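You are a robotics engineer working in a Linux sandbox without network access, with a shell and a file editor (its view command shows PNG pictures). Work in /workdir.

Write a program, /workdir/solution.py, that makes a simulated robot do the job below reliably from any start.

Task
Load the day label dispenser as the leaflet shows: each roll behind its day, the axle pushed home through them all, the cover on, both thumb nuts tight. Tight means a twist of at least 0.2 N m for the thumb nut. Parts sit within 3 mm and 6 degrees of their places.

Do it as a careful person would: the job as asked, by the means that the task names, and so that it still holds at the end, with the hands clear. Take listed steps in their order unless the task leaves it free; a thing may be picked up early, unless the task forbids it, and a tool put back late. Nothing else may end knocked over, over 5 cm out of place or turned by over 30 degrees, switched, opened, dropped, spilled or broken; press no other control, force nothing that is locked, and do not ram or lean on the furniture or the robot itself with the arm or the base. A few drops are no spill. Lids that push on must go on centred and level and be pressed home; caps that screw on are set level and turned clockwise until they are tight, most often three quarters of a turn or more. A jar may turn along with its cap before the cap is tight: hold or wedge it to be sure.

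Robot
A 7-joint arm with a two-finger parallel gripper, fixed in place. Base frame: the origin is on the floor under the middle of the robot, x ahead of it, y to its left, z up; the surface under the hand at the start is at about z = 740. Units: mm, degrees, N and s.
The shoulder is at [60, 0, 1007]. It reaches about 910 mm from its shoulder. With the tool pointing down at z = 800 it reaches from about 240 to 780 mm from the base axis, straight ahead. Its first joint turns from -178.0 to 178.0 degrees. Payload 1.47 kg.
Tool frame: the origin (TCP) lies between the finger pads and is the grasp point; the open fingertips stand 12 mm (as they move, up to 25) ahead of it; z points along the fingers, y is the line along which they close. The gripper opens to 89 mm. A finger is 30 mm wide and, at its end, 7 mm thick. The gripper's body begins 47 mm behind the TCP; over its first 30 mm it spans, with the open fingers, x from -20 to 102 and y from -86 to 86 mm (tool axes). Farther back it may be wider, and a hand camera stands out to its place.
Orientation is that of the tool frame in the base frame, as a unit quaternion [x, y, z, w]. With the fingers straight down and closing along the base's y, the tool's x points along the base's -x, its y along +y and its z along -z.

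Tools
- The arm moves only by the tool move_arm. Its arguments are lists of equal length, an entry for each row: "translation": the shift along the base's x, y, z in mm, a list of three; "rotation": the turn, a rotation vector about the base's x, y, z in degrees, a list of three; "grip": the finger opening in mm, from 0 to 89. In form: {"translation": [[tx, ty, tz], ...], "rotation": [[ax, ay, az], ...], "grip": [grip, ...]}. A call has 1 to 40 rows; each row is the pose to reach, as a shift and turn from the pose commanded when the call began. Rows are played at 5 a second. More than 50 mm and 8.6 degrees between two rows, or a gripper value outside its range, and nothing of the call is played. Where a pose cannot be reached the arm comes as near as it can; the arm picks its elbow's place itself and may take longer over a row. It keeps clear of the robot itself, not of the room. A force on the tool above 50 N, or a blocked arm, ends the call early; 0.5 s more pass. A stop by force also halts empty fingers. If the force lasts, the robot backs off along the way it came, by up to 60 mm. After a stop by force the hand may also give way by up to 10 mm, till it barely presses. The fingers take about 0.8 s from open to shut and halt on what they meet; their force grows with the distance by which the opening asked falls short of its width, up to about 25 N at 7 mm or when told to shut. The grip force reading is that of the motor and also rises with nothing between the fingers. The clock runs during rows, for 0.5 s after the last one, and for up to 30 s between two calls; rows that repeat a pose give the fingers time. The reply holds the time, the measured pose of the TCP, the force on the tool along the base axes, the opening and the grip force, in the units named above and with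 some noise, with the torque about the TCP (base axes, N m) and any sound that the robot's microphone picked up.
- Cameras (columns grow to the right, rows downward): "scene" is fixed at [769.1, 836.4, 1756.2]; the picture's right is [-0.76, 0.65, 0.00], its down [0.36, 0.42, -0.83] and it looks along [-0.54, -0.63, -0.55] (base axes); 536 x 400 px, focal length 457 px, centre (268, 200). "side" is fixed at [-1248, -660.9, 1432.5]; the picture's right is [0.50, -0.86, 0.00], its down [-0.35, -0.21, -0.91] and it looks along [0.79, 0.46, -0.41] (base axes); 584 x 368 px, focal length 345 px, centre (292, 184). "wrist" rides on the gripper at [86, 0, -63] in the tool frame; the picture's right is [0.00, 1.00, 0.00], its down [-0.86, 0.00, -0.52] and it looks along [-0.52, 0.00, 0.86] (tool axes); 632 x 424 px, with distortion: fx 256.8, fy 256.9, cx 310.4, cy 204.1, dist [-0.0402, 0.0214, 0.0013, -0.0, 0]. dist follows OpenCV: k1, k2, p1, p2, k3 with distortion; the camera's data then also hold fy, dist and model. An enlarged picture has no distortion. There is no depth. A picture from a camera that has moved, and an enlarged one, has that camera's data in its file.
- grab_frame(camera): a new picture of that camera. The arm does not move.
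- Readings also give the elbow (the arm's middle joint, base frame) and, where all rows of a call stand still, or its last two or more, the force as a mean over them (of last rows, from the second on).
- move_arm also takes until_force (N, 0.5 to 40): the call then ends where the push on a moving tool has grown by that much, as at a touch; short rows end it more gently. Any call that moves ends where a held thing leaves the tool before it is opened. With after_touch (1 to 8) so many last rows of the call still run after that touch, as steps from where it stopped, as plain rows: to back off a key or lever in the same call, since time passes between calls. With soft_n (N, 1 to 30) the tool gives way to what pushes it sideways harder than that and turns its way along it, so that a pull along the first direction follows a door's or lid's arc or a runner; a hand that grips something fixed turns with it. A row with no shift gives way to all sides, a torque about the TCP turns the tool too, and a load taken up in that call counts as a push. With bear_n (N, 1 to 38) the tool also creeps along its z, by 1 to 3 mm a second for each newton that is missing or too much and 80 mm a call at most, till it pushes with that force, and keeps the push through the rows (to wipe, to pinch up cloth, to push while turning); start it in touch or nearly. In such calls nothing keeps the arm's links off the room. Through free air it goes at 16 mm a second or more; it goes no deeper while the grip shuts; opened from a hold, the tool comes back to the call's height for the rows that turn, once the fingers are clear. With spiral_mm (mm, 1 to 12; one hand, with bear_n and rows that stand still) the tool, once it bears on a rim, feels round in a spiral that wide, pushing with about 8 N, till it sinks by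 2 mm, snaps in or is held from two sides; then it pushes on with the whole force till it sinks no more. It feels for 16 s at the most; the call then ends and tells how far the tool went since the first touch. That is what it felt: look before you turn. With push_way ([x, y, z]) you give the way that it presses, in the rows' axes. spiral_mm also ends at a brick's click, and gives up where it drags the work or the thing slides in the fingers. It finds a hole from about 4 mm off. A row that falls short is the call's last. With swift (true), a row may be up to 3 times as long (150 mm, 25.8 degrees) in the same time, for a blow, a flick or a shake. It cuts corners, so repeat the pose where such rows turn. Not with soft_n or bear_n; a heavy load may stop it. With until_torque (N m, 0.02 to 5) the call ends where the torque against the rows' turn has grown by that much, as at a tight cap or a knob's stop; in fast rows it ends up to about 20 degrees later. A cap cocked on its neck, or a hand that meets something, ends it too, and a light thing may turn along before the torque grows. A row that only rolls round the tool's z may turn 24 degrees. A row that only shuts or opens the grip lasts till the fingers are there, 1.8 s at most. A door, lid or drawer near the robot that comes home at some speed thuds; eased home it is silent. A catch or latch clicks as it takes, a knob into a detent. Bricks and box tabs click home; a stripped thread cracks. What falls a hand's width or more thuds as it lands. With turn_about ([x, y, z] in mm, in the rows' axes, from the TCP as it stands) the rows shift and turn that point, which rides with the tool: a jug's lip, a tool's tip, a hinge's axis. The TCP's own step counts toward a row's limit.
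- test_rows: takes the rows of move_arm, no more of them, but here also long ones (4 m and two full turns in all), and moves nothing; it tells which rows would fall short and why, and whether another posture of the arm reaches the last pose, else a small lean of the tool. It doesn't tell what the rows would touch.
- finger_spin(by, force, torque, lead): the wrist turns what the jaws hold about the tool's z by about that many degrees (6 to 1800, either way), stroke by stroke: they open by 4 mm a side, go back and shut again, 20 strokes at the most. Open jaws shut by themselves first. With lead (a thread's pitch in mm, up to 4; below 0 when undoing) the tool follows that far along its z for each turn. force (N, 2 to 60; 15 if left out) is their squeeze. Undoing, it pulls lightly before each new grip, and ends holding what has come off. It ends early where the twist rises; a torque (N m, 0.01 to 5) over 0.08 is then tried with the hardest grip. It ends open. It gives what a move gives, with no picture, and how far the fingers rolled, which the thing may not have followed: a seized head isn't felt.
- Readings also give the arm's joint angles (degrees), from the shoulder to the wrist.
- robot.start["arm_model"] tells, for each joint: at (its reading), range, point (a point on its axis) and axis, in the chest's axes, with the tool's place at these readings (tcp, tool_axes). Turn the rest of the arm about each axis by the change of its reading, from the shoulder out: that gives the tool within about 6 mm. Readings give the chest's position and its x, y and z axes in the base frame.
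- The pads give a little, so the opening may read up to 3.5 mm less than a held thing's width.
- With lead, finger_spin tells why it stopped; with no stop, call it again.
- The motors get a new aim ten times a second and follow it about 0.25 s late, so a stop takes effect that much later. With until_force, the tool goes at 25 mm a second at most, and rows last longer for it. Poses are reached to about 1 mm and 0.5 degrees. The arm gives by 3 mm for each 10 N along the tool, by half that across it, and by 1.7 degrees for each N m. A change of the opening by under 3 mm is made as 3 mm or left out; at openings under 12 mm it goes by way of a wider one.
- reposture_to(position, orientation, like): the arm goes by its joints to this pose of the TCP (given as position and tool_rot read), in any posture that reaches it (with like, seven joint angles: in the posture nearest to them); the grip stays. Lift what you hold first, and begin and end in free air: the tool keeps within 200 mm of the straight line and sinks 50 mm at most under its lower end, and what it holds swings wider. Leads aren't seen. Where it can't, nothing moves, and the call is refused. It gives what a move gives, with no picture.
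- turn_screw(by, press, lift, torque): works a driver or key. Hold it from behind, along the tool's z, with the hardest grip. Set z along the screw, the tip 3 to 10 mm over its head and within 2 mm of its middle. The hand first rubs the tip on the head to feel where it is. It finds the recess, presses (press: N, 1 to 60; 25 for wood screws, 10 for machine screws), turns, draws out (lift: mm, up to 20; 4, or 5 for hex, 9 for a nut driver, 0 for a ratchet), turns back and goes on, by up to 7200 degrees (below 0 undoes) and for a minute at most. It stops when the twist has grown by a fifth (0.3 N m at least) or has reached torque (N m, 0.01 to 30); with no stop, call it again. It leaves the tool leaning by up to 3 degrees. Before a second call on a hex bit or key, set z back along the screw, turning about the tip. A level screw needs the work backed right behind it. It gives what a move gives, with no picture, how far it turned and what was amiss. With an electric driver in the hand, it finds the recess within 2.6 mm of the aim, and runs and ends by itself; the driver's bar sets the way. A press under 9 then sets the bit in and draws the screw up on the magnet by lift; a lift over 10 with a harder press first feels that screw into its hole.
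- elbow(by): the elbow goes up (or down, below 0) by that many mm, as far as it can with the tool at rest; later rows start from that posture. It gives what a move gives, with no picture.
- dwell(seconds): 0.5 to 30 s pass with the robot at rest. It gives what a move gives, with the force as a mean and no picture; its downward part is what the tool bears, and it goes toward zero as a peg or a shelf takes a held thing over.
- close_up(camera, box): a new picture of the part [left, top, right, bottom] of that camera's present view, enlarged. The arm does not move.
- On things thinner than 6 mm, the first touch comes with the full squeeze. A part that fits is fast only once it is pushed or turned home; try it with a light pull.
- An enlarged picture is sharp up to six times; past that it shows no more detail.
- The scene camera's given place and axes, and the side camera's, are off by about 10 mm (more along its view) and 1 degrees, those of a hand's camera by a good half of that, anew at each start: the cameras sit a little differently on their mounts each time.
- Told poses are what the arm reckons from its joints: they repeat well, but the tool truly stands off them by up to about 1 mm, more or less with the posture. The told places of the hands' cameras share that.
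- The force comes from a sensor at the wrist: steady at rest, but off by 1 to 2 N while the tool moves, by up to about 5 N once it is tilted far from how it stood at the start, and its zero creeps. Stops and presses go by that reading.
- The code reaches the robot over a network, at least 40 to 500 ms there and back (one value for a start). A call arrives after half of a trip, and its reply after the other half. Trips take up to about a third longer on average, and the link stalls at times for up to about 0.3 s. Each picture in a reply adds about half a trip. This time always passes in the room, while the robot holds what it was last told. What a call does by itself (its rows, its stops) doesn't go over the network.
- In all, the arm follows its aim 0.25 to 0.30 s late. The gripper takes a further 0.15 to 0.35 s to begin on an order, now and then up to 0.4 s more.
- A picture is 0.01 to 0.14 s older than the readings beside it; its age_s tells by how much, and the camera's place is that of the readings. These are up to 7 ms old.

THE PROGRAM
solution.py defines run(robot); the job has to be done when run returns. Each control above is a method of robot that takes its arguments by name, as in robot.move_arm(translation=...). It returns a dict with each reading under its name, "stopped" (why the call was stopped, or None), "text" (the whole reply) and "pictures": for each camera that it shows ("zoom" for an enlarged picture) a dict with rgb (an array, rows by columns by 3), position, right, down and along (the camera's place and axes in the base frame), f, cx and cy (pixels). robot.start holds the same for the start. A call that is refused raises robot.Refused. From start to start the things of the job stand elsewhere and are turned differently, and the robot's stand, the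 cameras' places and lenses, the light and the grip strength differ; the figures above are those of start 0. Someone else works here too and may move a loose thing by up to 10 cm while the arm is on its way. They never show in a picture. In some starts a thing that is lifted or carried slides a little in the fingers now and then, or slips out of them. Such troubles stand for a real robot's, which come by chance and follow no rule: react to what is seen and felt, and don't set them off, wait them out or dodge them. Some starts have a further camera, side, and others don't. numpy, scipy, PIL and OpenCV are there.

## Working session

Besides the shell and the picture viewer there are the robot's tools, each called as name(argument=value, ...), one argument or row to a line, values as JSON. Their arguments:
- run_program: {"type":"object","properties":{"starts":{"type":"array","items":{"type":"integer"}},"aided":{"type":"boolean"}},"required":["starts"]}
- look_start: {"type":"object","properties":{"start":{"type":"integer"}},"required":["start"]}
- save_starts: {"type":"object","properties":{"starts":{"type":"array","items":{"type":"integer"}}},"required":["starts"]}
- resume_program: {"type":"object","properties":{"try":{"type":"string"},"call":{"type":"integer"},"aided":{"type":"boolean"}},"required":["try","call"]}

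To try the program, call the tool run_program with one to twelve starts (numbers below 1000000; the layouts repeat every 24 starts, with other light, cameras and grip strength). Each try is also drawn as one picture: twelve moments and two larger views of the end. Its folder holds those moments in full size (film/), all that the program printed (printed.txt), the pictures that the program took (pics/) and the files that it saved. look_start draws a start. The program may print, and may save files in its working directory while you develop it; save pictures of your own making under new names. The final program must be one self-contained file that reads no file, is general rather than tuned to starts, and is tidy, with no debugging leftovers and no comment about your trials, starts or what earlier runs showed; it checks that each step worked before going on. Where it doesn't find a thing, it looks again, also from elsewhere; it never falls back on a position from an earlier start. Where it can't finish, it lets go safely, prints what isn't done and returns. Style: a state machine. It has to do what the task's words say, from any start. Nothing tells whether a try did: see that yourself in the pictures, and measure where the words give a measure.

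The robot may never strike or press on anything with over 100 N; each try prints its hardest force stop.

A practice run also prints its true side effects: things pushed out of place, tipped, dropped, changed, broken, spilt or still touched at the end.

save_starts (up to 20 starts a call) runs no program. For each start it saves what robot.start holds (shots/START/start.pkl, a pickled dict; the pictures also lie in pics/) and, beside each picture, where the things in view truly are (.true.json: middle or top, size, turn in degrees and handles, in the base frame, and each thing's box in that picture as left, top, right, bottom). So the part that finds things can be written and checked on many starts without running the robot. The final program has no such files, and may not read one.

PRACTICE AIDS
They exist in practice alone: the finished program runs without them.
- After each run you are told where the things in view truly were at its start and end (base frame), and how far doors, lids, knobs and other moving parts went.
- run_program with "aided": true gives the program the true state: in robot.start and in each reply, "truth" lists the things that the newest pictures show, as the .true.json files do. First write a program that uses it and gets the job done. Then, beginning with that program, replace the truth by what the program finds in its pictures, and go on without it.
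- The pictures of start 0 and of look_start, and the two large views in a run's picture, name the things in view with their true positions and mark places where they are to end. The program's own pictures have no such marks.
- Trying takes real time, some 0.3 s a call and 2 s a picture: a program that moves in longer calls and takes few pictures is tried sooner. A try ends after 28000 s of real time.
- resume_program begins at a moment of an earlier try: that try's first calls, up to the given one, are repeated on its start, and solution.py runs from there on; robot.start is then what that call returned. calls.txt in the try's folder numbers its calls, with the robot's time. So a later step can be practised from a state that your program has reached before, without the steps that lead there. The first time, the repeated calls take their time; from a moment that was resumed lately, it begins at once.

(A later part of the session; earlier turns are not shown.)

```bash
cd /workdir && cat src/d_spot.py src/e_grips.py
```

```text
def work_area(view):
    """The pixels that look steeply enough at the table around the dispenser, less its day strip."""
    rows, cols = np.indices(view.free.shape)
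    pixels = np.dstack([cols, rows])
    u, v, _ = view.on_level(pixels, 0.0).transpose(2, 0, 1)
    strip = view.outline(corners((-112, 112), (LABEL_V - 12, LABEL_V + 12), (LABEL_Z,)))
    return view.free & ~strip & (view.rays(pixels)[..., 2] < -0.6) & (u > -560) & (u < 325) & (v > -250) & (v < 430)


def patches(view, mask, smallest):
    """The convex outlines of a mask's patches, without lines and specks under `smallest` mm."""
    scale = view.f / view.camera.origin[2]
    mask = cv2.morphologyEx(mask.astype(np.uint8), cv2.MORPH_CLOSE, disc(5.0 * scale))
    outlines, _ = cv2.findContours(mask, cv2.RETR_EXTERNAL, cv2.CHAIN_APPROX_SIMPLE)
    mask = cv2.morphologyEx(cv2.drawContours(mask, outlines, -1, 1, -1), cv2.MORPH_OPEN, disc(smallest * scale))
    outlines, _ = cv2.findContours(mask, cv2.RETR_EXTERNAL, cv2.CHAIN_APPROX_SIMPLE)
    return [cv2.convexHull(outline).astype(np.float32) for outline in outlines if cv2.contourArea(outline) > 10]


def dark_patches(view, area):
    plain = area & (tray_colour(view) < 0.25)
    return [patch for limit in (0.42, 0.55, 0.68) for patch in patches(view, plain & (view.val < limit), 13.0)]


def centre_of(outline):
    m = cv2.moments(outline)
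    return np.array([m['m10'], m['m01']]) / m['m00']


UPRIGHT = [EZ]
LEVEL = [level(heading) for heading in range(-80, 91, 10)]


def match_patch(view, part, points, patch, axes):
    """The axis with which a round body at rest covers a patch best: (overlap, pose)."""
    best, middle = (0.0, None), centre_of(patch)
    for axis in axes:
        pose = axis_frame(view.on_level(middle, 20.0), axis)
        height = KNOB_R if part.kind == 'axle' else part.resting_height(pose)
        pose = Frame(view.on_level(middle, height), pose.axes)
        shape = cv2.convexHull(view.project(pose.out(points)).astype(np.float32))
        shift = middle - centre_of(shape)
        shared = cv2.intersectConvexConvex(shape + shift.astype(np.float32), patch)[0]
        overlap = shared / (cv2.contourArea(shape) + cv2.contourArea(patch) - shared)
        if overlap > best[0]:
            best = (overlap, Frame(view.on_level(middle + shift, height), pose.axes))
    return best


def spot_roll(view, area, part):
    found = []
    for patch in patches(view, area & (part.likeness(view) > (0.2 if part.name == 'black' else 0.4)), 10.0):
        if part.name in ('brown', 'orange'):
            inside = cv2.fillConvexPoly(np.zeros(area.shape, np.uint8), patch.astype(np.int32), 1).astype(bool)
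            if (np.percentile(view.val[inside & (view.sat > 0.1)], 70) > 0.88) != (part.name == 'orange'):
                continue
        found += [match_patch(view, part, part.points, patch, axes) for axes in (LEVEL, UPRIGHT)]
    return [match for match in found if match[0] > 0.35]


def spot_nut(view, area, part):
    found = []
    for patch in dark_patches(view, area):
        overlap, pose = match_patch(view, part, part.points, patch, LEVEL)
        found += [match_patch(view, part, part.points, patch, UPRIGHT), (overlap - 0.1, pose)]
    return [match for match in found if match[0] > 0.5]


def spot_axle(view, area, part):
    """Looks for a knob from which a dark-flanked rod leads away."""
    found = []
    knob = part.solids[0]
    shade = np.log(view.val + 0.1)
    headings = np.radians(np.arange(0.0, 360.0, 0.5))[:, None]
    along = np.arange(16.0, 240.0, 4.0)

    def lane(start, side):
        x, y = along * np.cos(headings) - side * np.sin(headings), along * np.sin(headings) + side * np.cos(headings)
        return view.sample(shade, view.project(start + np.dstack([x, y, np.broadcast_to(-AXLE_DIP * along, x.shape)])))

    for patch in dark_patches(view, area):
        overlap, pose = match_patch(view, part, knob.points - knob.middle, patch, LEVEL)
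        if overlap < 0.5:
            continue
        evidence = np.minimum(*[lane(pose.origin, s * 12.0) - np.minimum(lane(pose.origin, s * 3.0), lane(pose.origin, s * 5.5))
                                for s in (-1, 1)])
        seen = np.isfinite(evidence).mean(1) > 0.55
        score = np.where(seen, np.mean(np.nan_to_num(np.clip(evidence / 0.12, -1, 1), nan=0.4), axis=1), 0.0)
        score = np.convolve(np.tile(score, 3), np.ones(3) / 3, 'same')[len(score):-len(score)]
        axis = level(np.degrees(headings[score.argmax(), 0]))
        on_rest = view.on_level(view.project(pose.origin), AXLE_REST[2])
        if abs(on_rest[1] - AXLE_REST[1]) < 7.0 and abs(axis[1]) < 0.07 and abs(on_rest[0] - knob.middle[0] * axis[0]) < 50.0:
            middle = on_rest - knob.middle[0] * axis
        else:
            axis = unit(axis - AXLE_DIP * EZ)
            middle = pose.origin - knob.middle[0] * axis
        found.append((score.max(), axis_frame(middle, axis)))
    return [match for match in found if match[0] > 0.3]


def spot_cover(view, area, part):
    """Looks for a bluish rectangle."""
    image = part.likeness(view) * ramp(view.sat, 0.45, 0.3)
    image[view.outline(corners((-WALL_OUT, WALL_OUT), (-30, 30), (0, 60)))] = 0.0
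    image[~area] = np.nan
    res, steps = 2.0, np.arange(-400.0, 401.0, 2.0)
    inner = (2 * COVER_HALF[:2] / res).astype(int) | 1
    best = (0.0, None)
    for heading in np.arange(-90.0, 90.0, 2.0):
        frame = flat_frame(view.camera.origin * [1, 1, 0], heading)
        flat = np.nan_to_num(view.plan(image, frame, steps, steps, 16.0), nan=0.4)
        sums = [cv2.boxFilter(flat, -1, tuple(map(int, size)), normalize=False, borderType=cv2.BORDER_CONSTANT)
                for size in (inner, inner + 8)]
        score = (2 * sums[0] - sums[1]) / inner.prod()
        row, col = np.unravel_index(score.argmax(), score.shape)
        if score[row, col] > best[0]:
            best = (score[row, col], Frame(frame.out([steps[col], steps[row], 15.0]), frame.axes))
    return [best] if best[0] > 0.2 else []


def spot(view, part):
    """Where in an overview the part might be, as (score, pose), the likeliest first."""
    finder = {'roll': spot_roll, 'axle': spot_axle, 'cover': spot_cover, 'nut': spot_nut}[part.kind]
    guesses = []
    for score, pose in sorted(finder(view, work_area(view), part), key=lambda match: -match[0]):
        if not any(part.lies_at(pose, other, 8.0, 30.0) for _, other in guesses):
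            guesses.append((score, pose))
    return guesses


WIDTH = {'roll': 2 * ROLL_R, 'axle': 2 * ROD_R, 'cover': 2 * COVER_HALF[1], 'nut': 2 * NUT_R}
SLACK = {'roll': 12.0, 'axle': 14.0, 'cover': 8.0, 'nut': 12.0}
NUT_UPRIGHT = axis_frame(np.zeros(3), EZ).inverse()

Grip = namedtuple('Grip', 'cost tool width')       # the tool's pose in the part's frame, and the part's width there


def pinch(x, bottom, heading, lean, width):
    """The tool with its fingertips over x and their lowest corner at the height `bottom`."""
    tips = Frame([x, 0.0, bottom + 15.0 * abs(np.sin(np.radians(lean)))], attitude(heading, lean))
    return tips.backed(tip_ahead(width))


def nut_pinch(heading, lean):
    """A grip on an upright nut; a leaning one has a corner of the pads at the nut's axis."""
    ahead = 12.0 * np.clip(lean / 35.0, -1.0, 1.0) * np.cos(np.radians(lean))
    return flat_frame(np.zeros(3), heading).carry(pinch(ahead, 3.0 - NUT_HALF, 0.0, lean, WIDTH['nut']))


def skewed(tool, angle):
    """A grip across the cover, turned about one long edge so that the other finger reaches deeper."""
    edge = np.sign(angle) * COVER_HALF[1] * EY + COVER_HALF[2] * EZ
    return Frame(edge, turn(angle * EX)).carry(tool.moved(-edge))


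def in_sight(tool, point):
    return unit(tool.into(point) - LENS) @ LENS_ALONG > np.cos(np.radians(36.0))


@lru_cache(maxsize=None)
def grips(kind):
    """The ways to hold a part for putting it in its place."""
    width = WIDTH[kind]
    if kind == 'roll':
        return [Grip(0.5 * abs(x) + heading / 60.0, pinch(x, -14.0, heading, lean, width), width) for heading in (0, 180)
                for lean in (0, 8, 16, 24, 32, 45, -8, -16, -24, -32, -45) for x in (0, 2, -2, 4, -4, 7, -7)]
    if kind == 'axle':
        return rod_grips(-72, (0, -8, 8, -16, -21, 22), (6.0,))
    if kind == 'cover':
        return edge_grips(range(-75, 76, 15), (0, 7, 14, 21, 28, 35, -7, -14))
    return [Grip(0.0, NUT_UPRIGHT.carry(nut_pinch(0.0, lean)), width) for lean in range(-45, 61, 5)]


@lru_cache(maxsize=None)
def spare_grips(kind):
    """The ways to hold a part for getting it out of an awkward pose."""
    if kind == 'roll':
        by_faces = [Grip(15.0 + abs(across) - depth, pinch(0.0, -depth, 90, 0, 2 * ROLL_HALF).moved(across * EY), 2 * ROLL_HALF)
                    for depth in (8.0, -2.0) for across in (0.0, 9.0, -9.0)]
        return by_faces + rim_grips((-ROLL_HALF, ROLL_HALF), range(-90, 91, 15), (13.0, 9.0, 5.0), (0, 8, -8), WIDTH[kind])
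    if kind == 'nut':
        return rim_grips((-2.5, NUT_HALF), range(-180, 180, 15), (7.0, 4.0, 2.5, 1.0), (0, 5, -5, 10, -10), WIDTH[kind])
    if kind == 'axle':
        return rod_grips(-24, range(-72, 97, 24), (6.0, 3.0))
    return grips(kind) + edge_grips([side * x for side in (1, -1) for x in range(110, 139, 3)], (0, 14, 28, -14))


def rod_grips(best, offsets, depths):
    return [Grip(0.2 * abs(offset) + heading / 30.0 + 5.0 * (depths[0] - depth),
                 pinch(best + offset, -depth, heading, lean, 2 * ROD_R), 2 * ROD_R)
            for heading in (0, 180) for lean in (0, 8, 16, 24, 32, 40, 48, 56, -8, -16, -24) for offset in offsets for depth in depths
            if best + offset - 0.4 * abs(lean) > KNOB_LENGTH - AXLE_HALF + 17.5]


def edge_grips(offsets, leans):
    """Grips across the cover, best near its middle, with much of the pads on it and the camera seeing one end."""
    edge = np.outer(np.arange(-COVER_HALF[0], COVER_HALF[0]), EX) + EZ
    ways = []
    for side, x, lean, bottom in product((1, -1), offsets, leans, (-7.0, -1.8)):
        tool = pinch(x * side, bottom, 90 - 90 * side, lean, WIDTH['cover'])
        across, _, depth = tool.into(edge).T
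        covered = np.sum((np.abs(across) < 15.0) & (depth < tip_ahead(WIDTH['cover'])))
        cost = 0.25 * abs(x) + 3.0 * max(18.0 - covered, 0.0) + 60.0 * (not in_sight(tool, side * COVER_HALF * EX))
        if covered > 5:
            ways += [Grip(cost + 6.0 * abs(skew), skewed(tool, skew), WIDTH['cover']) for skew in (0, 8, -8, 16, -16)]
    return ways


def rim_grips(span, leans, depths, offsets, width):
    """Grips across a round part from any side, whose pads cover enough of its rim's span."""
    middle, line = np.mean(span) * EX, np.linspace(*span, 20) - np.mean(span)
    ways = []
    for R in (attitude(0.0, lean) for lean in leans):
        for depth in depths:
            for offset in offsets:
                covered = np.mean((np.abs(line * R[0, 0] - offset) < 14.0) & (line * R[0, 2] < depth - 1.0))
                if covered > 0.45:
                    tool = Frame(middle + offset * R[:, 0], R).backed(tip_ahead(width) - depth)
                    ways.append(Grip(60.0 * (1.0 - covered) + 0.5 * abs(offset) + 2.0 * (depths[0] - depth), tool, width))
    return ways


def knob_grips():
    """The ways to hold the axle's knob that keep the fingers off the wall when it is home."""
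    return [Grip(0.0, pinch(KNOB_LENGTH - AXLE_HALF - 19.5, -12.0, heading, lean * (1 - heading / 90), 2 * KNOB_R), 2 * KNOB_R)
            for heading in (0, 180) for lean in (0, 10, 20, 30)]


def alike(kind):
    """The turns that leave a part looking the same, as (costs, matrices)."""
    if kind == 'cover':
        return np.array([0.0, 60.0]), np.array([np.eye(3), turn(180.0 * EZ)])
    spins = turn(np.outer(np.arange(-180.0, 180.0, 5.0), EX))
    if kind != 'roll':
        return np.zeros(len(spins)), spins
    return np.repeat([0.0, 60.0], len(spins)), np.vstack([spins, turn(180.0 * EZ) @ spins])


class Spot:
    """A pose at which a part is taken or left, with the ways in and out and what stands around it."""

    def __init__(self, room, kind, pose, obstacles, ways, approach=0.0):
        self.room, self.pose, self.ways, self.approach = room, pose, ways, approach
        self.obstacles = [distance for distance in obstacles if distance(pose.origin[None])[0] < 420.0]
        self.slack = SLACK[kind]
        self.costs, turns = alike(kind)
        self.axes = pose.axes @ turns
        self.tools, self.best = lru_cache(None)(self.tools), lru_cache(None)(self.best)

    def tools(self, grip):
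        """The tool poses within reach that give this grip here, the most upright first: costs, places, orientations."""
        p, R = self.pose.origin + self.axes @ grip.tool.origin, self.axes @ grip.tool.axes
        tilt = np.degrees(np.arccos(np.clip(-R[:, 2, 2], -1.0, 1.0)))
        axes = self.room.axes @ R
        good = tilt < 62.0
        for way in [np.zeros(3)] + self.ways:
            good &= in_reach(self.room.out(p + way), axes, 1.0)
        cramped = np.maximum(300.0 - stretch(self.room.out(p), axes), 0.0)
        cost = self.costs + tilt + 0.03 * np.abs(wrist_roll(self.room.out(p), axes)) + 0.05 * cramped
        order = [i for i in np.argsort(cost) if good[i]]
        return cost[order], p[order], R[order]

    def least(self, grip):
        return self.tools(grip)[0].min(initial=np.inf)

    def best(self, grip):
        """The best tool pose for this grip, with tight room counted against it: (cost, pose)."""
        costs, p, R = self.tools(grip)
        points = np.vstack([hand_points(grip.width + self.slack), finger_points(grip.width)])
        few = p[:, None] + np.einsum('nij,mj->nmi', R, points[::23])
        roomy = np.all([distance(few).min(1) > 0.3 for distance in self.obstacles], axis=0)
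        best = (np.inf, None)
        for i in np.flatnonzero(roomy)[:12]:
            if costs[i] >= best[0]:
                break
            tool = Frame(p[i], R[i])
            gap = clearance(tool.out(points), self.obstacles)
            if gap > 0.3:
                passed = [tool.moved(k * self.ways[0]) for k in (0.25, 0.5)] + [tool.backed(k * self.approach) for k in (0.5, 1.0)]
                gap = min(gap, clearance(np.vstack([pose.out(points) for pose in passed]), self.obstacles))
            if gap > 0.3:
                best = min(best, (costs[i] + 4.0 * max(0.0, 3.5 - gap) ** 2, tool), key=lambda option: option[0])
        return best


def resembles(kind, grip, other):
    """Whether two grips would run into the same things."""
    if kind in ('axle', 'cover'):
        return abs(grip.tool.origin[0] - other.tool.origin[0]) < 25.0
    return np.abs(grip.tool.axes - other.tool.axes).max() < 0.05


def plan_grip(choices, take, leave):
    """The best grip that works at both spots: (grip, tool where the part is taken, tool where it is left)."""
    best = (400.0, None)
    for grip in sorted(choices, key=lambda grip: grip.cost + take.least(grip) + leave.least(grip)):
        if grip.cost + take.least(grip) + leave.least(grip) >= best[0]:
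            break
        take_cost, take_tool = take.best(grip)
        if grip.cost + take_cost + leave.least(grip) < best[0]:
            leave_cost, leave_tool = leave.best(grip)
            if grip.cost + take_cost + leave_cost < best[0]:
                best = (grip.cost + take_cost + leave_cost, (grip, take_tool, leave_tool))
    return best[1]
```

```bash
cd /workdir && sed -n 1,345p src/e_job.py
```

```text
SEAT_AXLE = axis_frame([AXLE_HALF - KNOB_LENGTH - WALL_OUT, 0.0, BORE_Z], EX)
AXLE_AT_BORE = -WALL_OUT - AXLE_HALF       # the axle's middle when its tip is at the wall
AXLE_BORNE = -96.0                         # from here on the dispenser bears it without the hand
COVER_Z, NUT_Z, NUT_START_Z, THREAD_PITCH = 81.0, 92.0, 98.0, 1.0
WAIT = {'roll': 84.0, 'axle': 40.0, 'cover': 26.0, 'nut': 18.0}
LIFT, APPROACH = 60.0, 55.0
SNUG, TIGHT = 0.1, 0.2                     # N m: a nut that has reached the cover, and one that is tight

STATIONS = [(-280, 40), (-50, 170), (30, -70), (-300, 230), (170, 170), (-430, -30), (190, -60), (-80, 320)]
STANDS = {
    'roll': [axis_frame([u, v, 30.0], EX) for u in (-210, -250, -290, -330, -370) for v in (35, -51)]
    + [axis_frame([u, v, ROLL_R], EX) for u in (-140, -80, -200, -20) for v in (120, 170, 230)],
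    'axle': [axis_frame([u, v, 8.0], level(heading) - AXLE_DIP * EZ) for u in (-60, -140, 0) for v in (170, 220)
             for heading in (0, 180, 30, 150, -30, -150, 60, 120, -60, -120)],
    'cover': [flat_frame([0.0, -101.0, 15.0], 0.0)] + [flat_frame([u, 180.0, 3.0], 0.0) for u in (-60, 0)],
    'nut': [axis_frame([u, v, NUT_HALF], EZ) for u in (-150, -90, -210) for v in (160, 220)],
}
HALFWAY = {     # poses on the way to a stand, for a part that cannot get there in one grip
    'roll': [axis_frame([u, v, ROLL_HALF], EZ) for u in (-200, -140, -260, -80) for v in (150, 210)],
    'nut': [axis_frame([u, v, NUT_R + 3.0], side * EX) for u in (-200, -130, -270) for v in (150, 210) for side in (1, -1)],
}
LOOSE = {'roll': (8, 8, 1, 1, 1, 8), 'axle': (8, 8, 1, 0.01, 0.1, 3),        # how far a part may be from where it was seen
         'cover': (10, 10, 2, 1, 5, 3), 'nut': (8, 8, 1, 0.5, 0.5, 8)}
LIKELY = {'roll': 0.65, 'axle': 0.3, 'cover': 0.45, 'nut': 0.6}              # the score in an overview that earns a closer look
SURE = {'roll': 0.65, 'axle': 0.75, 'cover': 0.8, 'nut': 0.7}                 # the share of its outline that must be found
SEATED = {'roll': (200.0, 0.0, (5, 5, 1, 0.1, 2, 6)),                        # for a part in its place: the distance and
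          'axle': (190.0, 0.35, (10, 2.5, 1, 0.01, 0.1, 0.1)),               # slant of the look, and how far it may be off
          'cover': (260.0, 0.0, (6, 6, 0.5, 1, 1, 2)), 'nut': (190.0, 0.6, (1, 1, 7, 0.1, 0.1, 0.1))}
REDO = {'roll': 'take', 'axle': 'push_axle', 'cover': 'take', 'nut': 'tighten'}
MOST_SETBACKS = 8


def ring(radius, count=6):
    return [radius * level(360.0 * k / count) for k in range(count)]


def in_bore(pose):
    """Whether the axle at this pose has its tip inside the dispenser."""
    u, v, z = pose.out(AXLE_HALF * EX)
    return pose.axes[0, 0] > 0.97 and -WALL_OUT - 8.0 < u < WALL_OUT + 15.0 and np.hypot(v, z - BORE_Z) < 20.0


class Job:
    """The state machine: each state is a method that returns the next state's name."""

    def __init__(self, robot):
        self.robot = robot
        self.hand = Hand(robot)
        self.eye = Eye(robot, self.hand)
        self.frame = None
        self.axle = Part('axle', 'axle', SEAT_AXLE)
        self.cover = Part('cover', 'cover', flat_frame(COVER_Z * EZ, 0.0))
        self.parts = ([Part('roll', day, axis_frame([u, 0.0, BORE_Z], EX)) for day, u in zip(DAYS, BAY_U)]
                      + [self.axle, self.cover]
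                      + [Part('nut', end, axis_frame([u, 0.0, NUT_Z], EZ)) for end, u in (('MON', STUD_U), ('SUN', -STUD_U))])
        self.part = None        # the part that is being fitted
        self.grip = None        # the way in which the hand takes it
        self.held = None        # its pose in the tool frame while the hand holds it
        self.source = None      # the pose in which the hand took it
        self.target = None      # the pose in which the hand is to leave it
        self.stand = None       # where it is to be set aside, if it cannot go straight to its place
        self.traces = []        # what the last survey showed that might be the part
        self.inspected = False
        self.setbacks = {}

    # Moving, in the dispenser's frame.

    @property
    def tool(self):
        return self.frame.holding(self.hand.frame)

    @property
    def aim(self):
        return self.frame.holding(Frame(self.hand.aim_p, self.hand.aim_R))

    def reaches(self, tool, margin=0.0):
        pose = self.frame.carry(tool)
        return in_reach(pose.origin, pose.axes, margin)

    def others(self, but):
        """Distance functions for all parts whose places are known."""
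        return [part.distance for part in self.parts if part.pose is not None and part is not but]

    def obstacles(self, but=None):
        """The fixtures, the parts and the leaflet, which stands behind the cover and the part at hand."""
        foot = EASEL_FOOT
        for part, room in ((self.cover, 26.0), (self.part, 4.0)):
            if part is not None and part.pose is not None:
                foot = min(foot, (part.pose.out(part.points) @ (EY + EASEL_SLOPE * EZ)).min() - room)
        return FIXTURES + [easel(foot)] + self.others(but)

    def to(self, tool, **options):
        """Goes straight to a tool pose; tells whether it got there."""
        pose = self.frame.carry(tool)
        arrived = self.hand.line(pose.origin, pose.axes, **options)
        self.check_hold()
        return arrived

    def move(self, tool, **options):
        """Goes straight to a tool pose where nothing should be in the way."""
        if not self.to(tool, **options):
            raise Trouble('the hand was stopped: %s' % (self.hand.reply['stopped'] or 'out of reach'))

    def touch(self, tool, force, step):
        """Goes toward a tool pose until something firm is in the way; gives the distance left."""
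        for _ in range(4):
            start = self.aim.origin
            if self.to(tool, step=step, until_force=force):
                return 0.0
            if np.linalg.norm(self.aim.origin - start) < 2.0:
                break
            step = min(step, 1.0)
        return float(np.linalg.norm(tool.origin - self.aim.origin))

    def go(self, tool, grip=None, lowest=140.0):
        """Travels to a tool pose, just high enough for the hand and what it holds to pass over everything."""
        pose = self.frame.carry(tool)
        points = hand_points(max(self.hand.width, grip or 0.0))[::4]
        if self.held is not None:
            points = np.vstack([points, self.held.out(self.part.skin)])
        obstacles = self.obstacles(self.part if self.held is not None else None)
        for height in lowest + np.arange(0.0, 150.0, 25.0):
            legs = self.hand.route(pose.origin, pose.axes, self.frame.origin[2] + height)
            swept = np.vstack([Frame(p, R).out(points) for p, R in legs[0][-1:] + legs[1]])
            if clearance(self.frame.into(swept), obstacles) > 16.0:
                break
        self.hand.travel(legs, grip)
        self.check_hold()

    def check_hold(self):
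        if self.held is not None and not self.hand.squeezing:
            raise Trouble('the %s has left the fingers' % self.part)

    def vantage(self, target, distance, sight=-EZ, heading=None, off_axis=12.0):
        """A safe tool pose that shows the target, as nearly along `sight` as can be."""
        outward = azimuth(self.frame.out(target)) - self.frame.heading
        sight = unit(np.asarray(sight, float))
        wanted, weight = (self.tool.heading, 0.08) if heading is None else (heading, 0.5)
        options = []
        for roll in range(-135, 136, 15):
            for lean in range(-10, 61, 10):
                for side in (-20, -10, 0, 10, 20):
                    R = attitude(outward + roll, lean, side)
                    tool = Frame(viewpoint(target, distance, R, off_axis), R)
                    if self.reaches(tool, 3.0):
                        off = np.degrees(np.arccos(np.clip(unit(target - tool.out(LENS)) @ sight, -1, 1)))
                        options.append((off + weight * abs(wrap(outward + roll - wanted)) + 0.2 * abs(side), tool))
        for _, tool in sorted(options, key=lambda option: option[0]):
            if tool.origin[2] > 105.0 and clearance(tool.out(hand_points(OPEN)), self.obstacles()) > 25.0:
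                return tool
        raise Trouble('no place from which to look')

    # Looking at parts.

    def view_of(self, part, pose, margin):
        """A picture enlarged to where the part should be."""
        return self.eye.look(part.around(pose, margin))

    def measure(self, part, guess, view, spread, axes=np.eye(3), pivot=None, sides=3):
        """Fits the part to the view: (pose, share of its outline found)."""
        return fit_outline(part, guess, [view], spread, FIXTURES + self.others(part), axes, pivot, sides)

    def confirm(self, part, guess):
        """Enlarges a likely place in an overview: the part's pose if it is there."""
        if clearance(part.focus(guess)[None], FIXTURES[:4] + self.others(part)) < 0.0:
            return None
        pose, share = self.measure(part, guess, self.view_of(part, guess, 15.0), LOOSE[part.kind])
        nested = any(part.lies_at(pose, nest, 12.0, 15.0) for nest in self.nests(part))
        return pose if share > SURE[part.kind] + 0.05 and (nested or clearance(pose.out(part.skin), FIXTURES[:4]) > -6.0) else None

    def examine(self, part, guess):
        """Views a place from three sides: the pose of the part if it lies there, in whatever way."""
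        views, box = [], part.around(guess, 25.0)
        for side in ring(0.55, 3):
            self.go(self.vantage(box.mean(0), 160.0 + 0.6 * np.ptp(box, axis=0).max(), side - EZ), OPEN)
            views.append(self.eye.look(box))
        pose, share = fit_anyhow(part, guess, views, FIXTURES + self.others(part))
        return pose if share > SURE[part.kind] - 0.1 and clearance(pose.origin[None], FIXTURES[-1:] + self.others(part)) > 0.0 else None

    def nests(self, part):
        """The poses in which the part may rest in the dispenser, its own place first."""
        if part.kind == 'axle':
            return [part.seat.moved(-back * EX) for back in range(0, 106, 15)]
        return [part.seat] + [other.seat for other in self.parts if other.kind == part.kind and other is not part and not other.done]

    def seated(self, part):
        """Looks at the part's place, from other sides if need be; tells whether it sits right."""
        distance, slant, spread = SEATED[part.kind]
        part.lost_at, part.pose = part.seat.origin, None
        for across in (0.0, 0.45, -0.45):
            self.go(self.vantage(part.focus(part.seat), distance, (slant, across, -1.0)))
            pose, share = self.measure(part, part.seat, self.view_of(part, part.seat, 12.0), spread)
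            if share > SURE[part.kind] - 0.1:
                part.pose = pose
                if part.lies_at(pose, part.seat):
                    return True
        if part.pose is None:
            raise Trouble('the %s is not seen in its place' % part)
        return False

    def look_before_taking(self, part):
        """Measures the part from close above; a roll or nut keeps its known height if the picture allows that."""
        view = self.view_of(part, part.pose, 12.0)
        spread = np.array(LOOSE[part.kind], float)
        pose, share = self.measure(part, part.pose, view, spread + 8.0 * np.eye(6)[2])
        if share < SURE[part.kind]:
            raise Trouble('the %s is no longer where it was' % part)
        drop = pose.origin[2] - part.pose.origin[2]
        if part.kind in ('roll', 'nut') and abs(drop) < 6.0:
            ray = pose.origin - view.camera.origin
            pose, _ = self.measure(part, pose.moved(-drop * ray / ray[2]), view, (2, 2, 0.1, 0.5, 0.5, 3))
        part.pose = pose

    def look_in_hand(self):
        """Measures how the part lies between the fingers now: as it was taken, sunk, or slid and tipped."""
        part, tool = self.part, self.tool
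        taken, pivot = tool.carry(self.held), tool.out(EZ * (tip_ahead(self.hand.width) - 6.0))
        plumb = tool.spun(np.degrees(np.arctan2(*-tool.axes[2, ::2])) * EY).axes
        view = self.view_of(part, taken.moved(-4.0 * EZ), 15.0)
        best = (0.5, taken)
        for doubt, sunk, spread in ((0.0, 0.0, (3, 1.5, 3, 0.3, 1, 0.3)), (0.1, 9.0, (3, 1.5, 9, 0.3, 1, 0.3)),
                                    (0.16, 0.0, (12, 1.5, 12, 0.3, 4 if part.kind == 'roll' else 20, 0.3))):
            if best[0] < 1.0 - doubt:
                pose, share = self.measure(part, taken.moved(sunk * plumb[:, 2]), view, spread, plumb, pivot, 2)
                best = max(best, (share - doubt, pose), key=lambda fit: fit[0])
        self.held = self.squared(tool.holding(best[1]))

    def tool_for(self, goal):
        """The tool pose that brings the held part to the goal with the least turn from the planned one."""
        rough = Frame(goal.origin, self.target.axes @ self.held.axes)
        exact = Frame(goal.origin, turn(self.part.turn_onto(rough, goal)) @ rough.axes)
        return exact.carry(self.held.inverse())

    # States: getting one's bearings.

    def locate(self):
        """Finds the day strip, first from where the hand stands, then from above."""
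        hand = self.hand
        everywhere = np.arange(0.0, 360.0, 5.0)

        def search():
            view = self.eye.look()
            return find_strip(view, np.append(view.camera.origin[:2], TABLE_NOMINAL), 600.0, everywhere, 4.0)

        score, guess = search()
        first = azimuth(guess.origin if score > 0.12 else hand.p)
        radius = np.linalg.norm((guess.origin - SHOULDER)[:2]) if score > 0.35 else 560.0
        for offset in (0, 35, -35, 70, -70, 105, -105):
            p = SHOULDER + np.clip(radius - 80.0, 420.0, 600.0) * level(first + offset)
            p[2] = TABLE_NOMINAL + 345.0
            hand.travel(hand.route(p, attitude(first + offset, 25.0), p[2]), OPEN)
            hand.raise_elbow()
            score, guess = search()
            if score > 0.45:
                view = self.eye.look(guess.out(corners((-170, 170), (-10, 100), (BASE_TOP,))))
                score, frame = find_strip(view, guess.origin, 170.0, guess.heading + np.arange(-6, 7), 1.5)
                if score > 0.5:
                    self.frame = frame
                    return 'calibrate'
        raise Trouble('the dispenser was not found')

    def calibrate(self):
        """Views the day strip from all round, for the camera's mount and the dispenser's frame."""
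        strip = np.array([0.0, LABEL_V, BASE_TOP])
        outward = wrap(azimuth(self.frame.origin) - self.frame.heading)
        views, guesses = [], []
        for roll, distance, sight, off_axis in ((0, 230, (0, -0.1, -1), 5), (60, 330, (0.5, 0, -1), 18),
                                                (130, 210, (0, -0.6, -1), 0), (90, 220, (-0.4, -0.1, -1), 12),
                                                (0, 320, (0, 0.2, -1), 22), (-60, 210, (0.3, -0.5, -1), 10),
                                                (-130, 300, (0, -0.3, -1), 5), (-90, 220, (0, 0.1, -1), 15)):
            self.go(self.vantage(strip, distance, sight, outward + roll, off_axis), lowest=220.0)
            view = self.eye.look(self.frame.out(corners((-120, 120), (25, 63), (BASE_TOP,))))
            score, guess = find_strip(view, self.frame.out(strip * [1, 1, 0]), 125.0,
                                      self.frame.heading + np.arange(-3, 3.1, 0.5), 1.0)
            if score > 0.2 and np.linalg.norm(guess.origin - self.frame.origin) < 60.0:
                views.append(view)
                guesses.append(guess)
        if len(views) < 5:
            raise Trouble('the day strip was not seen from enough sides')
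        mount, frame, share, shift = calibrate(views, guesses)
        if share < 0.6 or shift > 3.0:
            raise Trouble('the views of the day strip do not agree')
        self.eye.mount, self.eye.within, self.frame = mount, frame, frame
        return 'choose'

    def choose(self):
        """Picks the next part in the leaflet's order, and what to do about it."""
        part = self.part = next((part for part in self.parts if not part.done), None)
        if part in (self.axle, None) and not self.inspected:
            return 'inspect'
        if part is None:
            return 'finish'
        if part.pose is None:
            return 'survey'
        if part.kind == 'axle':
            return 'push_axle' if in_bore(part.pose) else 'take'
        if part.kind == 'nut':
            return 'tighten' if part.lies_at(part.pose, part.seat, 9.0, 15.0) else 'take'
        return 'check' if part.lies_at(part.pose, part.seat) else 'take'

    def survey(self):
        """Looks over the table, station by station, for all parts whose places are not known."""
        wanted, tries = self.part, self.setbacks.get(self.part, 0)
        stations = [np.array([u, v, 0.0]) + min(tries // 2, 1) * 60.0 * level(130.0 * tries) for u, v in STATIONS]
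        if wanted.lost_at is not None:
            stations.insert(0, wanted.lost_at * [1, 1, 0])
        self.traces = []
        for number, station in enumerate(stations):
            missing = [part for part in self.parts if part.pose is None]
            if not missing or (wanted not in missing and number > 3):
                break
            self.go(self.vantage(station, 400.0, off_axis=10.0), OPEN, lowest=200.0)
            self.eye.tint = None
            view = self.eye.look()
            self.eye.tint = view.white
            for part in missing:
                spotted = spot(view, part)
                guesses = [pose for score, pose in spotted if score > LIKELY[part.kind]][:8]
                if part is wanted:
                    self.traces += spotted
                    if part.lost_at is not None and np.hypot(*station[:2]) < 260.0:
                        guesses += self.nests(part)[:None if part.kind == 'axle' else 1]
                part.pose = next(filter(None, (self.confirm(part, guess) for guess in guesses)), None)
        return 'search' if wanted.pose is None or wanted.lost_at is not None else 'choose'

    def search(self):
        """Looks closely at a part that has strayed, or at the likeliest traces of it."""
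        part = self.part
        if part.pose is not None:
            if not (in_bore(part.pose) if part is self.axle else part.lies_at(part.pose, part.seat, 9.0, 15.0)):
                part.pose = self.examine(part, part.pose) or part.pose
            return 'choose'
        places = []
        for _, guess in sorted(self.traces, key=lambda trace: -trace[0]):
            if len(places) < 5 and all(np.linalg.norm(part.focus(guess) - place) > 35.0 for place in places):
                places.append(part.focus(guess))
                part.pose = self.examine(part, guess)
                if part.pose is not None:
                    return 'choose'
        raise Trouble('the %s was not found' % part)

    # States: handling.
```

```bash
cd /workdir && sed -n 346,700p src/e_job.py; cat src/f_run.py src/m.py src/md.py
```

```text
    def plan(self, part):
        """How to take the part and where to: (grip, tool at the part, tool at the goal, the stand if it needs one)."""
        kind, obstacles = part.kind, self.obstacles(part)

        def place(pose, *ways, approach=0.0):
            return Spot(self.frame, kind, pose, obstacles, list(ways), approach)

        def untried(choices):
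            return [grip for grip in choices if not any(resembles(kind, grip, bad) for bad in part.bad_grips)]

        start, up = place(part.pose, LIFT * EZ, approach=APPROACH), WAIT[kind] * EZ
        if kind == 'axle':
            back = (AXLE_AT_BORE - 12.0 - AXLE_BORNE) * EX
            seat = place(axis_frame([AXLE_BORNE, 0.0, BORE_Z], EX), up, back, back + up)
        else:
            seat = place(part.seat, up, up + 10.0 * EZ)
        way = plan_grip(untried(grips(kind)), start, seat)
        if way is not None:
            return way + (None,)
        for stand in STANDS[kind] + HALFWAY.get(kind, []):
            if clearance(stand.out(part.skin), self.others(part)) > 15.0 and not part.lies_at(part.pose, stand, 15.0, 20.0):
                aside = place(stand, LIFT * EZ, approach=APPROACH)
                way = plan_grip(untried(spare_grips(kind)), start, aside)
                if way is not None and (stand not in STANDS[kind] or plan_grip(grips(kind), aside, seat) is not None):
                    return way + (stand,)
        part.bad_grips = []
        raise Trouble('the %s cannot be reached where it lies' % part)

    def take(self):
        """Measures the part from close above, grips it and lifts it."""
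        part = self.part
        self.grip, tool, _, _ = self.plan(part)
        for _ in range(3):
            hover, opening = tool.backed(APPROACH + 20.0), min(self.grip.width + 30.0, OPEN)
            if not self.reaches(hover) or clearance(hover.out(hand_points(opening)), self.obstacles()) < 3.0:
                hover = tool.moved(LIFT * EZ)
            self.go(hover, opening)
            self.look_before_taking(part)
            planned, (self.grip, tool, self.target, self.stand) = tool, self.plan(part)
            if np.linalg.norm(turn_between(planned.axes, tool.axes)) < 25.0 and np.linalg.norm(planned.origin - tool.origin) < 25.0:
                break
        else:
            self.go(tool.moved(LIFT * EZ))
        self.source = tool
        self.close_on(tool)
        self.move(self.aim.moved(LIFT * EZ), step=10.0, until_force=15.0)
        return 'fit_' + part.kind if self.stand is None else self.setback('the %s needs a better grip' % part, 'set_aside')

    def bad_grip(self, reason):
        """A trouble for which the grip may be to blame, so that the next try takes another."""
        self.part.bad_grips.append(self.grip)
        return Trouble(reason % self.part)

    def close_on(self, tool):
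        """Comes down on the part along the fingers and closes them on it."""
        self.move(tool.backed(APPROACH), step=15.0, rest=2, grip=self.grip.width + SLACK[self.part.kind])
        if self.touch(tool, 5.0, 4.0) > 2.0:
            raise self.bad_grip('the fingers met something beside the %s')
        self.hand.set_grip(0.0)
        if abs(self.hand.width - self.grip.width + 0.5) > 3.0:
            raise Trouble('the fingers did not close on the %s' % self.part)
        self.held = self.squared(self.aim.holding(self.part.pose))

    def squared(self, held):
        """The part's pose in the tool frame once the flat pads have centred and aligned it."""
        along = held.axes[:, 0]
        aligned = unit(along * ([0, 1, 0] if abs(along[1]) > 0.7 else [1, 0, 1]))
        return Frame(held.origin * [1, 0, 1], turn(np.degrees(np.cross(along, aligned))) @ held.axes)

    def let_go(self, rise=LIFT):
        """Opens the fingers just enough and draws them up."""
        self.part.pose, self.held = self.tool.carry(self.held), None
        self.hand.set_grip(self.hand.width + SLACK[self.part.kind])
        self.move(self.aim.moved(rise * EZ), step=10.0, until_force=10.0)

    def lower_onto(self, goal, force, slack, shifts):
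        """Brings the held part down on its goal, trying the shifts in turn until it sinks to within `slack`."""
        up = WAIT[self.part.kind] * EZ
        self.go(self.tool_for(goal).moved(up))
        for shift in shifts:
            self.look_in_hand()
            tool = self.tool_for(goal.moved(shift))
            if not (self.reaches(tool, -6.0) and self.reaches(tool.moved(up), -6.0)):
                raise Trouble('the %s has turned too far in the fingers' % self.part)
            self.move(tool.moved(up), step=5.0, rest=1)
            self.hand.trim()
            if self.touch(tool.moved((slack + 2.0) * EZ), force, 2.5) < 1.0:
                self.to(tool.moved(-3.0 * EZ), step=1.0, until_force=force)
                if self.tool.origin[2] - tool.origin[2] < slack:
                    return
            self.move(tool.moved(up), step=8.0, rest=1)
        raise self.bad_grip('the %s did not go down into its place')

    def set_aside(self):
        """Puts the part down where it can be taken again in a better grip."""
        tool = self.tool_for(self.stand)
        self.go(tool.moved(LIFT * EZ))
        self.touch(tool.moved(12.0 * EZ), 3.0, 5.0)
        self.touch(tool.moved(-4.0 * EZ), 3.0, 1.5)
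        self.let_go()
        self.part.pose = self.stand.moved(-3.0 * EZ) if self.stand in HALFWAY['nut'] else self.stand
        return 'take'

    def check(self):
        """Makes sure that the part sits in its place."""
        part = self.part
        part.done = self.inspected = False
        if not self.seated(part):
            return self.setback('the %s does not sit right' % part, REDO[part.kind])
        part.done = True
        return 'choose'

    def fit_roll(self):
        self.lower_onto(self.part.seat, 3.0, 3.0, [k * EX for k in (0.0, 1.5, -1.5)])
        self.let_go()
        return 'check'

    def fit_axle(self):
        """Feels for the bore with the axle's tip and slides the axle in until the fingers near the wall."""
        def at(u, v=0.0, z=0.0):
            return self.tool_for(axis_frame([u, v, BORE_Z + z], EX))

        before = AXLE_AT_BORE - 12.0
        self.go(at(before, z=WAIT['axle']))
        self.move(at(before), step=10.0, rest=1)
        self.hand.trim()
        for v, z in [(0, 0), (0, 3), (0, -3), (0, 6), (0, -6), (3, 0), (-3, 0), (0, 9), (0, -9), (0, 12), (0, -12)]:
            self.move(at(before, v, z), step=3.0)
            if self.touch(at(AXLE_AT_BORE + 14.0, v, z), 3.0, 1.5) < 1.0:
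                break
            self.move(at(before, v, z), step=4.0)
        else:
            raise Trouble('the axle did not find the bore')
        grip_at = self.held.inverse().origin * [1, 0, 0]
        self.held = self.held.carry(Frame(grip_at, turn(np.degrees(z / (AXLE_HALF - grip_at[0])) * (self.held.axes.T @ (self.aim.axes.T @ EY))))
                                    .carry(Frame(-grip_at, np.eye(3))))
        points, depth = hand_points(WIDTH['axle'] + SLACK['axle']), AXLE_BORNE
        while depth < -45.0 and clearance(at(depth + 1.0).out(points), self.obstacles(self.axle)) > 3.0:
            depth += 1.0
        self.move(at(AXLE_AT_BORE + 14.0), step=1.0, until_force=10.0)
        if self.touch(at(depth), 6.0, 5.0) > depth - AXLE_BORNE + 1.0:
            raise Trouble('the axle is blocked inside the dispenser')
        self.let_go()
        return 'push_axle'

    def push_axle(self):
        """Takes the axle by its knob, levels it and pushes it into the far bore."""
        axle = self.axle
        bore, home = np.array([-STUD_U, 0.0, BORE_Z - 0.7]), axle.seat.origin[0]

        def plan(pose):
            ends = [Spot(self.frame, 'axle', p, self.obstacles(axle), [LIFT * EZ]) for p in (pose, axle.seat)]
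            way = plan_grip(knob_grips(), *ends)
            if way is None:
                raise Trouble('the knob of the axle cannot be reached')
            return way

        if axle.pose.origin[0] < home - 25.0:
            along = EX - (bore[2] - BORE_Z + CORE_R - ROD_R) / (axle.pose.origin[0] + AXLE_HALF - bore[0]) * EZ
            guess = axis_frame(bore + (axle.pose.origin[0] - bore[0]) * along, along)
            self.go(plan(guess)[1].backed(70.0), 60.0)
            axle.pose, share = self.measure(axle, guess, self.view_of(axle, guess, 12.0), (10, 2.5, 1, 0.01, 0.5, 2), pivot=bore)
            if share < 0.6:
                raise Trouble('the knob of the axle is not seen at the bore')
        else:
            self.go(plan(axle.pose)[1].backed(70.0), 60.0)
        self.grip, tool, self.target = plan(axle.pose)
        self.close_on(tool)
        start = axle.pose.origin[0]
        for rise in (0.0, 0.7, -0.7, 1.4, -1.4, 2.1, 2.8):
            along = unit(EX + np.radians(rise) * EZ)

            def at(u):
                return self.tool_for(axis_frame(bore - 0.3 * EZ + (u - bore[0]) * along, along))

            self.move(at(start), step=1.0, rest=1, until_force=15.0)
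            self.touch(at(max(start, home - 14.0)), 6.0, 3.0)
            start = home - 16.0
            if self.touch(at(home + 4.0), 6.0, 1.0) < 7.0:
                break
        else:
            raise Trouble('the axle did not enter the far bore')
        self.move(self.aim.moved(-1.5 * EX), step=1.0)
        self.let_go()
        return 'check'

    def fit_cover(self):
        self.lower_onto(self.cover.seat, 4.0, 3.0, [np.zeros(3)] + ring(2.2))
        self.let_go()
        return 'check'

    def fit_nut(self):
        self.lower_onto(self.part.seat.moved((NUT_START_Z - NUT_Z) * EZ), 3.0, 2.5, [np.zeros(3)] + ring(2.0))
        return 'tighten'

    def strokes(self, nut):
        """The lean and the first and last heading for turning a nut clockwise as far as the arm can at a time."""
        outward = azimuth(self.frame.out(nut.seat.origin)) - self.frame.heading
        points, obstacles = hand_points(WIDTH['nut'] + SLACK['nut'])[::2], self.obstacles(nut)
        for lean in range(0, 61, 5):
            def fits(roll):
                tools = [nut_pinch(outward + roll, lean).moved(nut.seat.origin + z * EZ) for z in (0.0, 20.0)]
                return all(self.reaches(tool, 2.0) for tool in tools) and clearance(tools[0].out(points), obstacles) > 1.0

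            if fits(0):
                first, last = (next((roll - step for roll in range(step, 25 * step, step) if not fits(roll)), 24 * step)
                               for step in (5, -5))
                if first - last >= 70:
                    return lean, outward + first, outward + last
        raise Trouble('the %s cannot be turned from here' % nut)

    def tighten(self):
        """Runs the nut down its stud, stroke by stroke, and on until it holds the twist and the pads slip on it."""
        nut, hand, width = self.part, self.hand, WIDTH['nut']
        lean, first, last = self.strokes(nut)
        if self.held is not None:
            self.let_go(20.0)
        turned = 0.0

        def at(heading):
            z = max(NUT_START_Z - THREAD_PITCH * turned / 360.0, NUT_Z) - NUT_Z
            return nut_pinch(heading, lean).moved(nut.seat.origin + z * EZ)

        def sweep(start, end, pace, rest=0, **options):
            headings = list(np.linspace(start, end, int(np.ceil(abs(end - start) / pace)) + 1)[1:]) + [end] * rest
            poses = [self.frame.carry(at(heading)) for heading in headings]
            return hand.play([(pose.origin, pose.axes) for pose in poses], **options)

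        def twist():
            return (hand.moment + np.cross(hand.p - self.frame.out(nut.seat.origin), hand.force) / 1000.0)[2]

        self.go(at(first).moved(20.0 * EZ), width + SLACK['nut'], lowest=0.0)
        if self.touch(at(first), 5.0, 3.0) > 2.0:
            raise Trouble('the fingers met something beside the %s' % nut)
        snug, twists = False, []
        while turned < 3600.0 and (len(twists) < 12 or sum(max(t - TIGHT, 0.0) for t in twists) < 0.5):
            zero = twist()
            hand.set_grip(0.0)
            if abs(hand.width - width + 0.5) > 3.0:
                raise Trouble('the %s is not on its stud' % nut)
            if snug:
                heading, felt = first, []
                while heading - 10.0 >= max(last, first - 140.0):
                    if not sweep(heading, heading - 10.0, 3.5):
                        raise Trouble('the hand was stopped at the %s' % nut)
                    heading -= 10.0
                    felt.append(twist() - zero)
                print('twists', np.round(felt, 2))
                snug = max(felt) > SNUG
                twists = twists + felt if snug else []
            else:
                snug = not sweep(first, last, 8.0, until_torque=0.15)
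                heading = last + (self.tool.heading - last + 30.0) % 360.0 - 30.0 if snug else last
            turned += first - heading
            hand.set_grip(width + SLACK['nut'])
            sweep(heading, first, 8.0, rest=2)
        if sum(t > TIGHT for t in twists) < 3:
            raise Trouble('the %s does not come tight' % nut)
        self.move(self.aim.moved(LIFT * EZ), step=10.0, until_force=10.0)
        return 'check'

    def inspect(self):
        """Looks once more at the rolls before the axle goes in, and at the axle and the nuts in the end."""
        for part in self.parts:
            if part.done and (part.kind in ('axle', 'nut') or not self.axle.done and part.kind == 'roll'):
                self.part = part
                state = self.check()
                if not part.done:
                    return state
        self.inspected = True
        return 'choose'

    # States: setbacks and the end.

    def setback(self, reason, then):
        """Counts a setback against the part at hand; gives the state to go on with."""
        print('Setback: %s.' % reason)
        self.setbacks[self.part] = self.setbacks.get(self.part, 0) + 1
        self.inspected = False
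        return then if self.setbacks[self.part] <= MOST_SETBACKS else 'give_up'

    def draw_up(self):
        """Opens the fingers if they press on something that is not held, and lifts the hand out of the work."""
        if self.held is None and self.hand.squeezing:
            self.hand.set_grip(self.hand.width + 10.0)
        if self.hand.p[2] < TABLE_NOMINAL + 160.0:
            self.hand.shift(LIFT * EZ, step=8.0, until_force=10.0)

    def recover(self):
        """Frees the hand; a part that is still held goes back to where it was taken, else all loose parts are sought anew."""
        part = self.part
        self.hand.feel()
        if self.held is not None:
            pose = self.tool.carry(self.held)
            if not self.hand.squeezing:
                part.pose, self.held = pose, None
            elif part.kind == 'axle' and in_bore(pose):
                if pose.origin[0] > AXLE_BORNE - 1.0:
                    self.let_go()
                    return 'choose'
                self.move(self.aim.moved((AXLE_AT_BORE - 20.0 - pose.origin[0]) * EX), step=4.0, until_force=15.0)
        self.draw_up()
        self.hand.raise_elbow()
        if self.held is not None:
            self.target, self.stand = self.source, part.pose
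            return 'set_aside'
        if part is None:
            return 'locate'
        for loose in self.parts:
            if not loose.done:
                loose.lose()
        return 'choose'

    def give_up(self):
        """Puts down what the hand still holds and leaves the rest as it is."""
        try:
            if self.recover() == 'set_aside':
                self.set_aside()
        except (Trouble, self.robot.Refused):
            if self.held is not None:
                self.hand.shift(-300.0 * EZ, step=5.0, until_force=3.0)
                self.held = None
            self.draw_up()
        print('Not done: %s.' % ', '.join(str(part) for part in self.parts if not part.done))
        return 'done'

    def finish(self):
        self.go(self.vantage(np.zeros(3), 400.0), OPEN, lowest=200.0)
        print('The dispenser is loaded.')
        return 'done'


def run(robot):
    job, state = Job(robot), 'locate'
    while state != 'done':
        try:
            state = getattr(job, state)()
        except (Trouble, robot.Refused) as trouble:
            state = job.setback(trouble, 'recover') if state != 'give_up' else 'done'
def run(robot):
    J, state = make(robot); robot = J.robot; troubles = 0
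    while state != 'done':
        STATE[0] = TAG[0] = state
        robot.verbose = state not in ('locate', 'calibrate', 'survey', 'check', 'inspect')
        if state in ('take', 'push_axle', 'tighten', 'survey'): checkpoint(J, state)
        print('STATE', state, J.part, 't=%.0f' % robot.t)
        try:
            last, state = state, getattr(J, state)()
            if last == 'calibrate' and robot.truth:
                T = truth_frame(robot.truth)
                print('frame', T.into(J.frame.origin), wrap(J.frame.heading - T.heading))
        except (Trouble, robot.Refused) as e:
            troubles += 1
            print('TROUBLE', state, J.part, e); say('T%d' % robot.n, state, str(e)[:70])
            peek(J, '')
            if troubles >= MAXT: break
            state = J.setback(e, 'recover') if state != 'give_up' else 'done'
        except Exception:
            print(traceback.format_exc()); say(traceback.format_exc()[-300:]); break
    say('end', state, 'calls', robot.n, 't', robot.t, [str(p) for p in J.parts if not p.done])
    print('END', state, 'calls', robot.n, 't', robot.t, [str(p) for p in J.parts if not p.done])
    peek(J, '')
    final(J)
MAXT = 7
# development: every part is dropped once on its way, to practise the recovery
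DROPS = dict(roll=0, axle=3, cover=3, nut=2); PER_PART = 5
_travel = Hand.travel; dropped = []; RNG = [None]
def travel(self, legs, grip=None):
    J = JOB[0]
    if J.held is not None and STATE[0].startswith('fit') and dropped.count(str(J.part)) < DROPS[J.part.kind]:
        dropped.append(str(J.part)); J.setbacks[J.part] = -1; rows = sum(legs, [])
        k = int(RNG[0].integers(1, max(len(rows) - 1, 2))); rows = (rows + rows[-1:] * 3)[:k + 3]
        r = self.robot.move_arm(translation=[(p - self.aim_p).tolist() for p, _ in rows], rotation=[turn_between(self.aim_R, R).tolist() for _, R in rows],
                                grip=[0.0] * (k - 1) + [min(self.width + 5.0, 89.0)] * 4)
        self.resync(r); self.robot.dwell(seconds=3); self.line(grip=0.0, rest=5)
        print('DROP', J.part, 'row', k, 'of', len(sum(legs, [])), J.frame.into(rows[k][0]).round(0), 'w', self.width)
        raise Trouble('dropped')
    return _travel(self, legs, grip)
Hand.travel = travel
def run(robot):
    J, state = make(robot); robot = J.robot
    RNG[0] = np.random.default_rng(int(np.asarray(robot.start['pictures']['wrist']['rgb']).sum()) if 'pictures' in robot.start and robot.start['pictures'] else 1)
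    while state != 'done':
        STATE[0] = TAG[0] = state
        robot.verbose = state not in ('locate', 'calibrate', 'survey', 'check', 'inspect')
        if state in ('take', 'push_axle', 'tighten', 'survey'): checkpoint(J, state)
        print('STATE', state, J.part, 't=%.0f' % robot.t)
        try:
            if state == 'tighten': J.let_go(); J.part.done = True; state = 'choose'; continue
            if state == 'inspect': J.inspected = True; state = 'choose'; continue
            last, state = state, getattr(J, state)()
            if last == 'check' and J.part.done: print('PLACED', J.part, J.setbacks.get(J.part, 0))
        except (Trouble, robot.Refused) as e:
            print('TROUBLE', state, J.part, e)
            peek(J, '' if str(e) == 'dropped' else 'xx')
            state = J.setback(e, 'recover') if state != 'give_up' else 'done'
            if J.setbacks[J.part] >= PER_PART and J.held is None:
                print('SKIPPED', J.part); say('skipped', J.part, robot.n); J.draw_up(); J.part.done = True; state = 'choose'
                if J.part.kind == 'cover' or J.part.pose is None and False: break
                if J.part.pose is None: J.part.pose = flat_frame([0, 900, 0], 0)
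        except Exception:
            print(traceback.format_exc()); say(traceback.format_exc()[-300:]); break
    print('END', state, 'calls', robot.n, 't', robot.t, [str(p) for p in J.parts if not p.done])
    peek(J, '')
```

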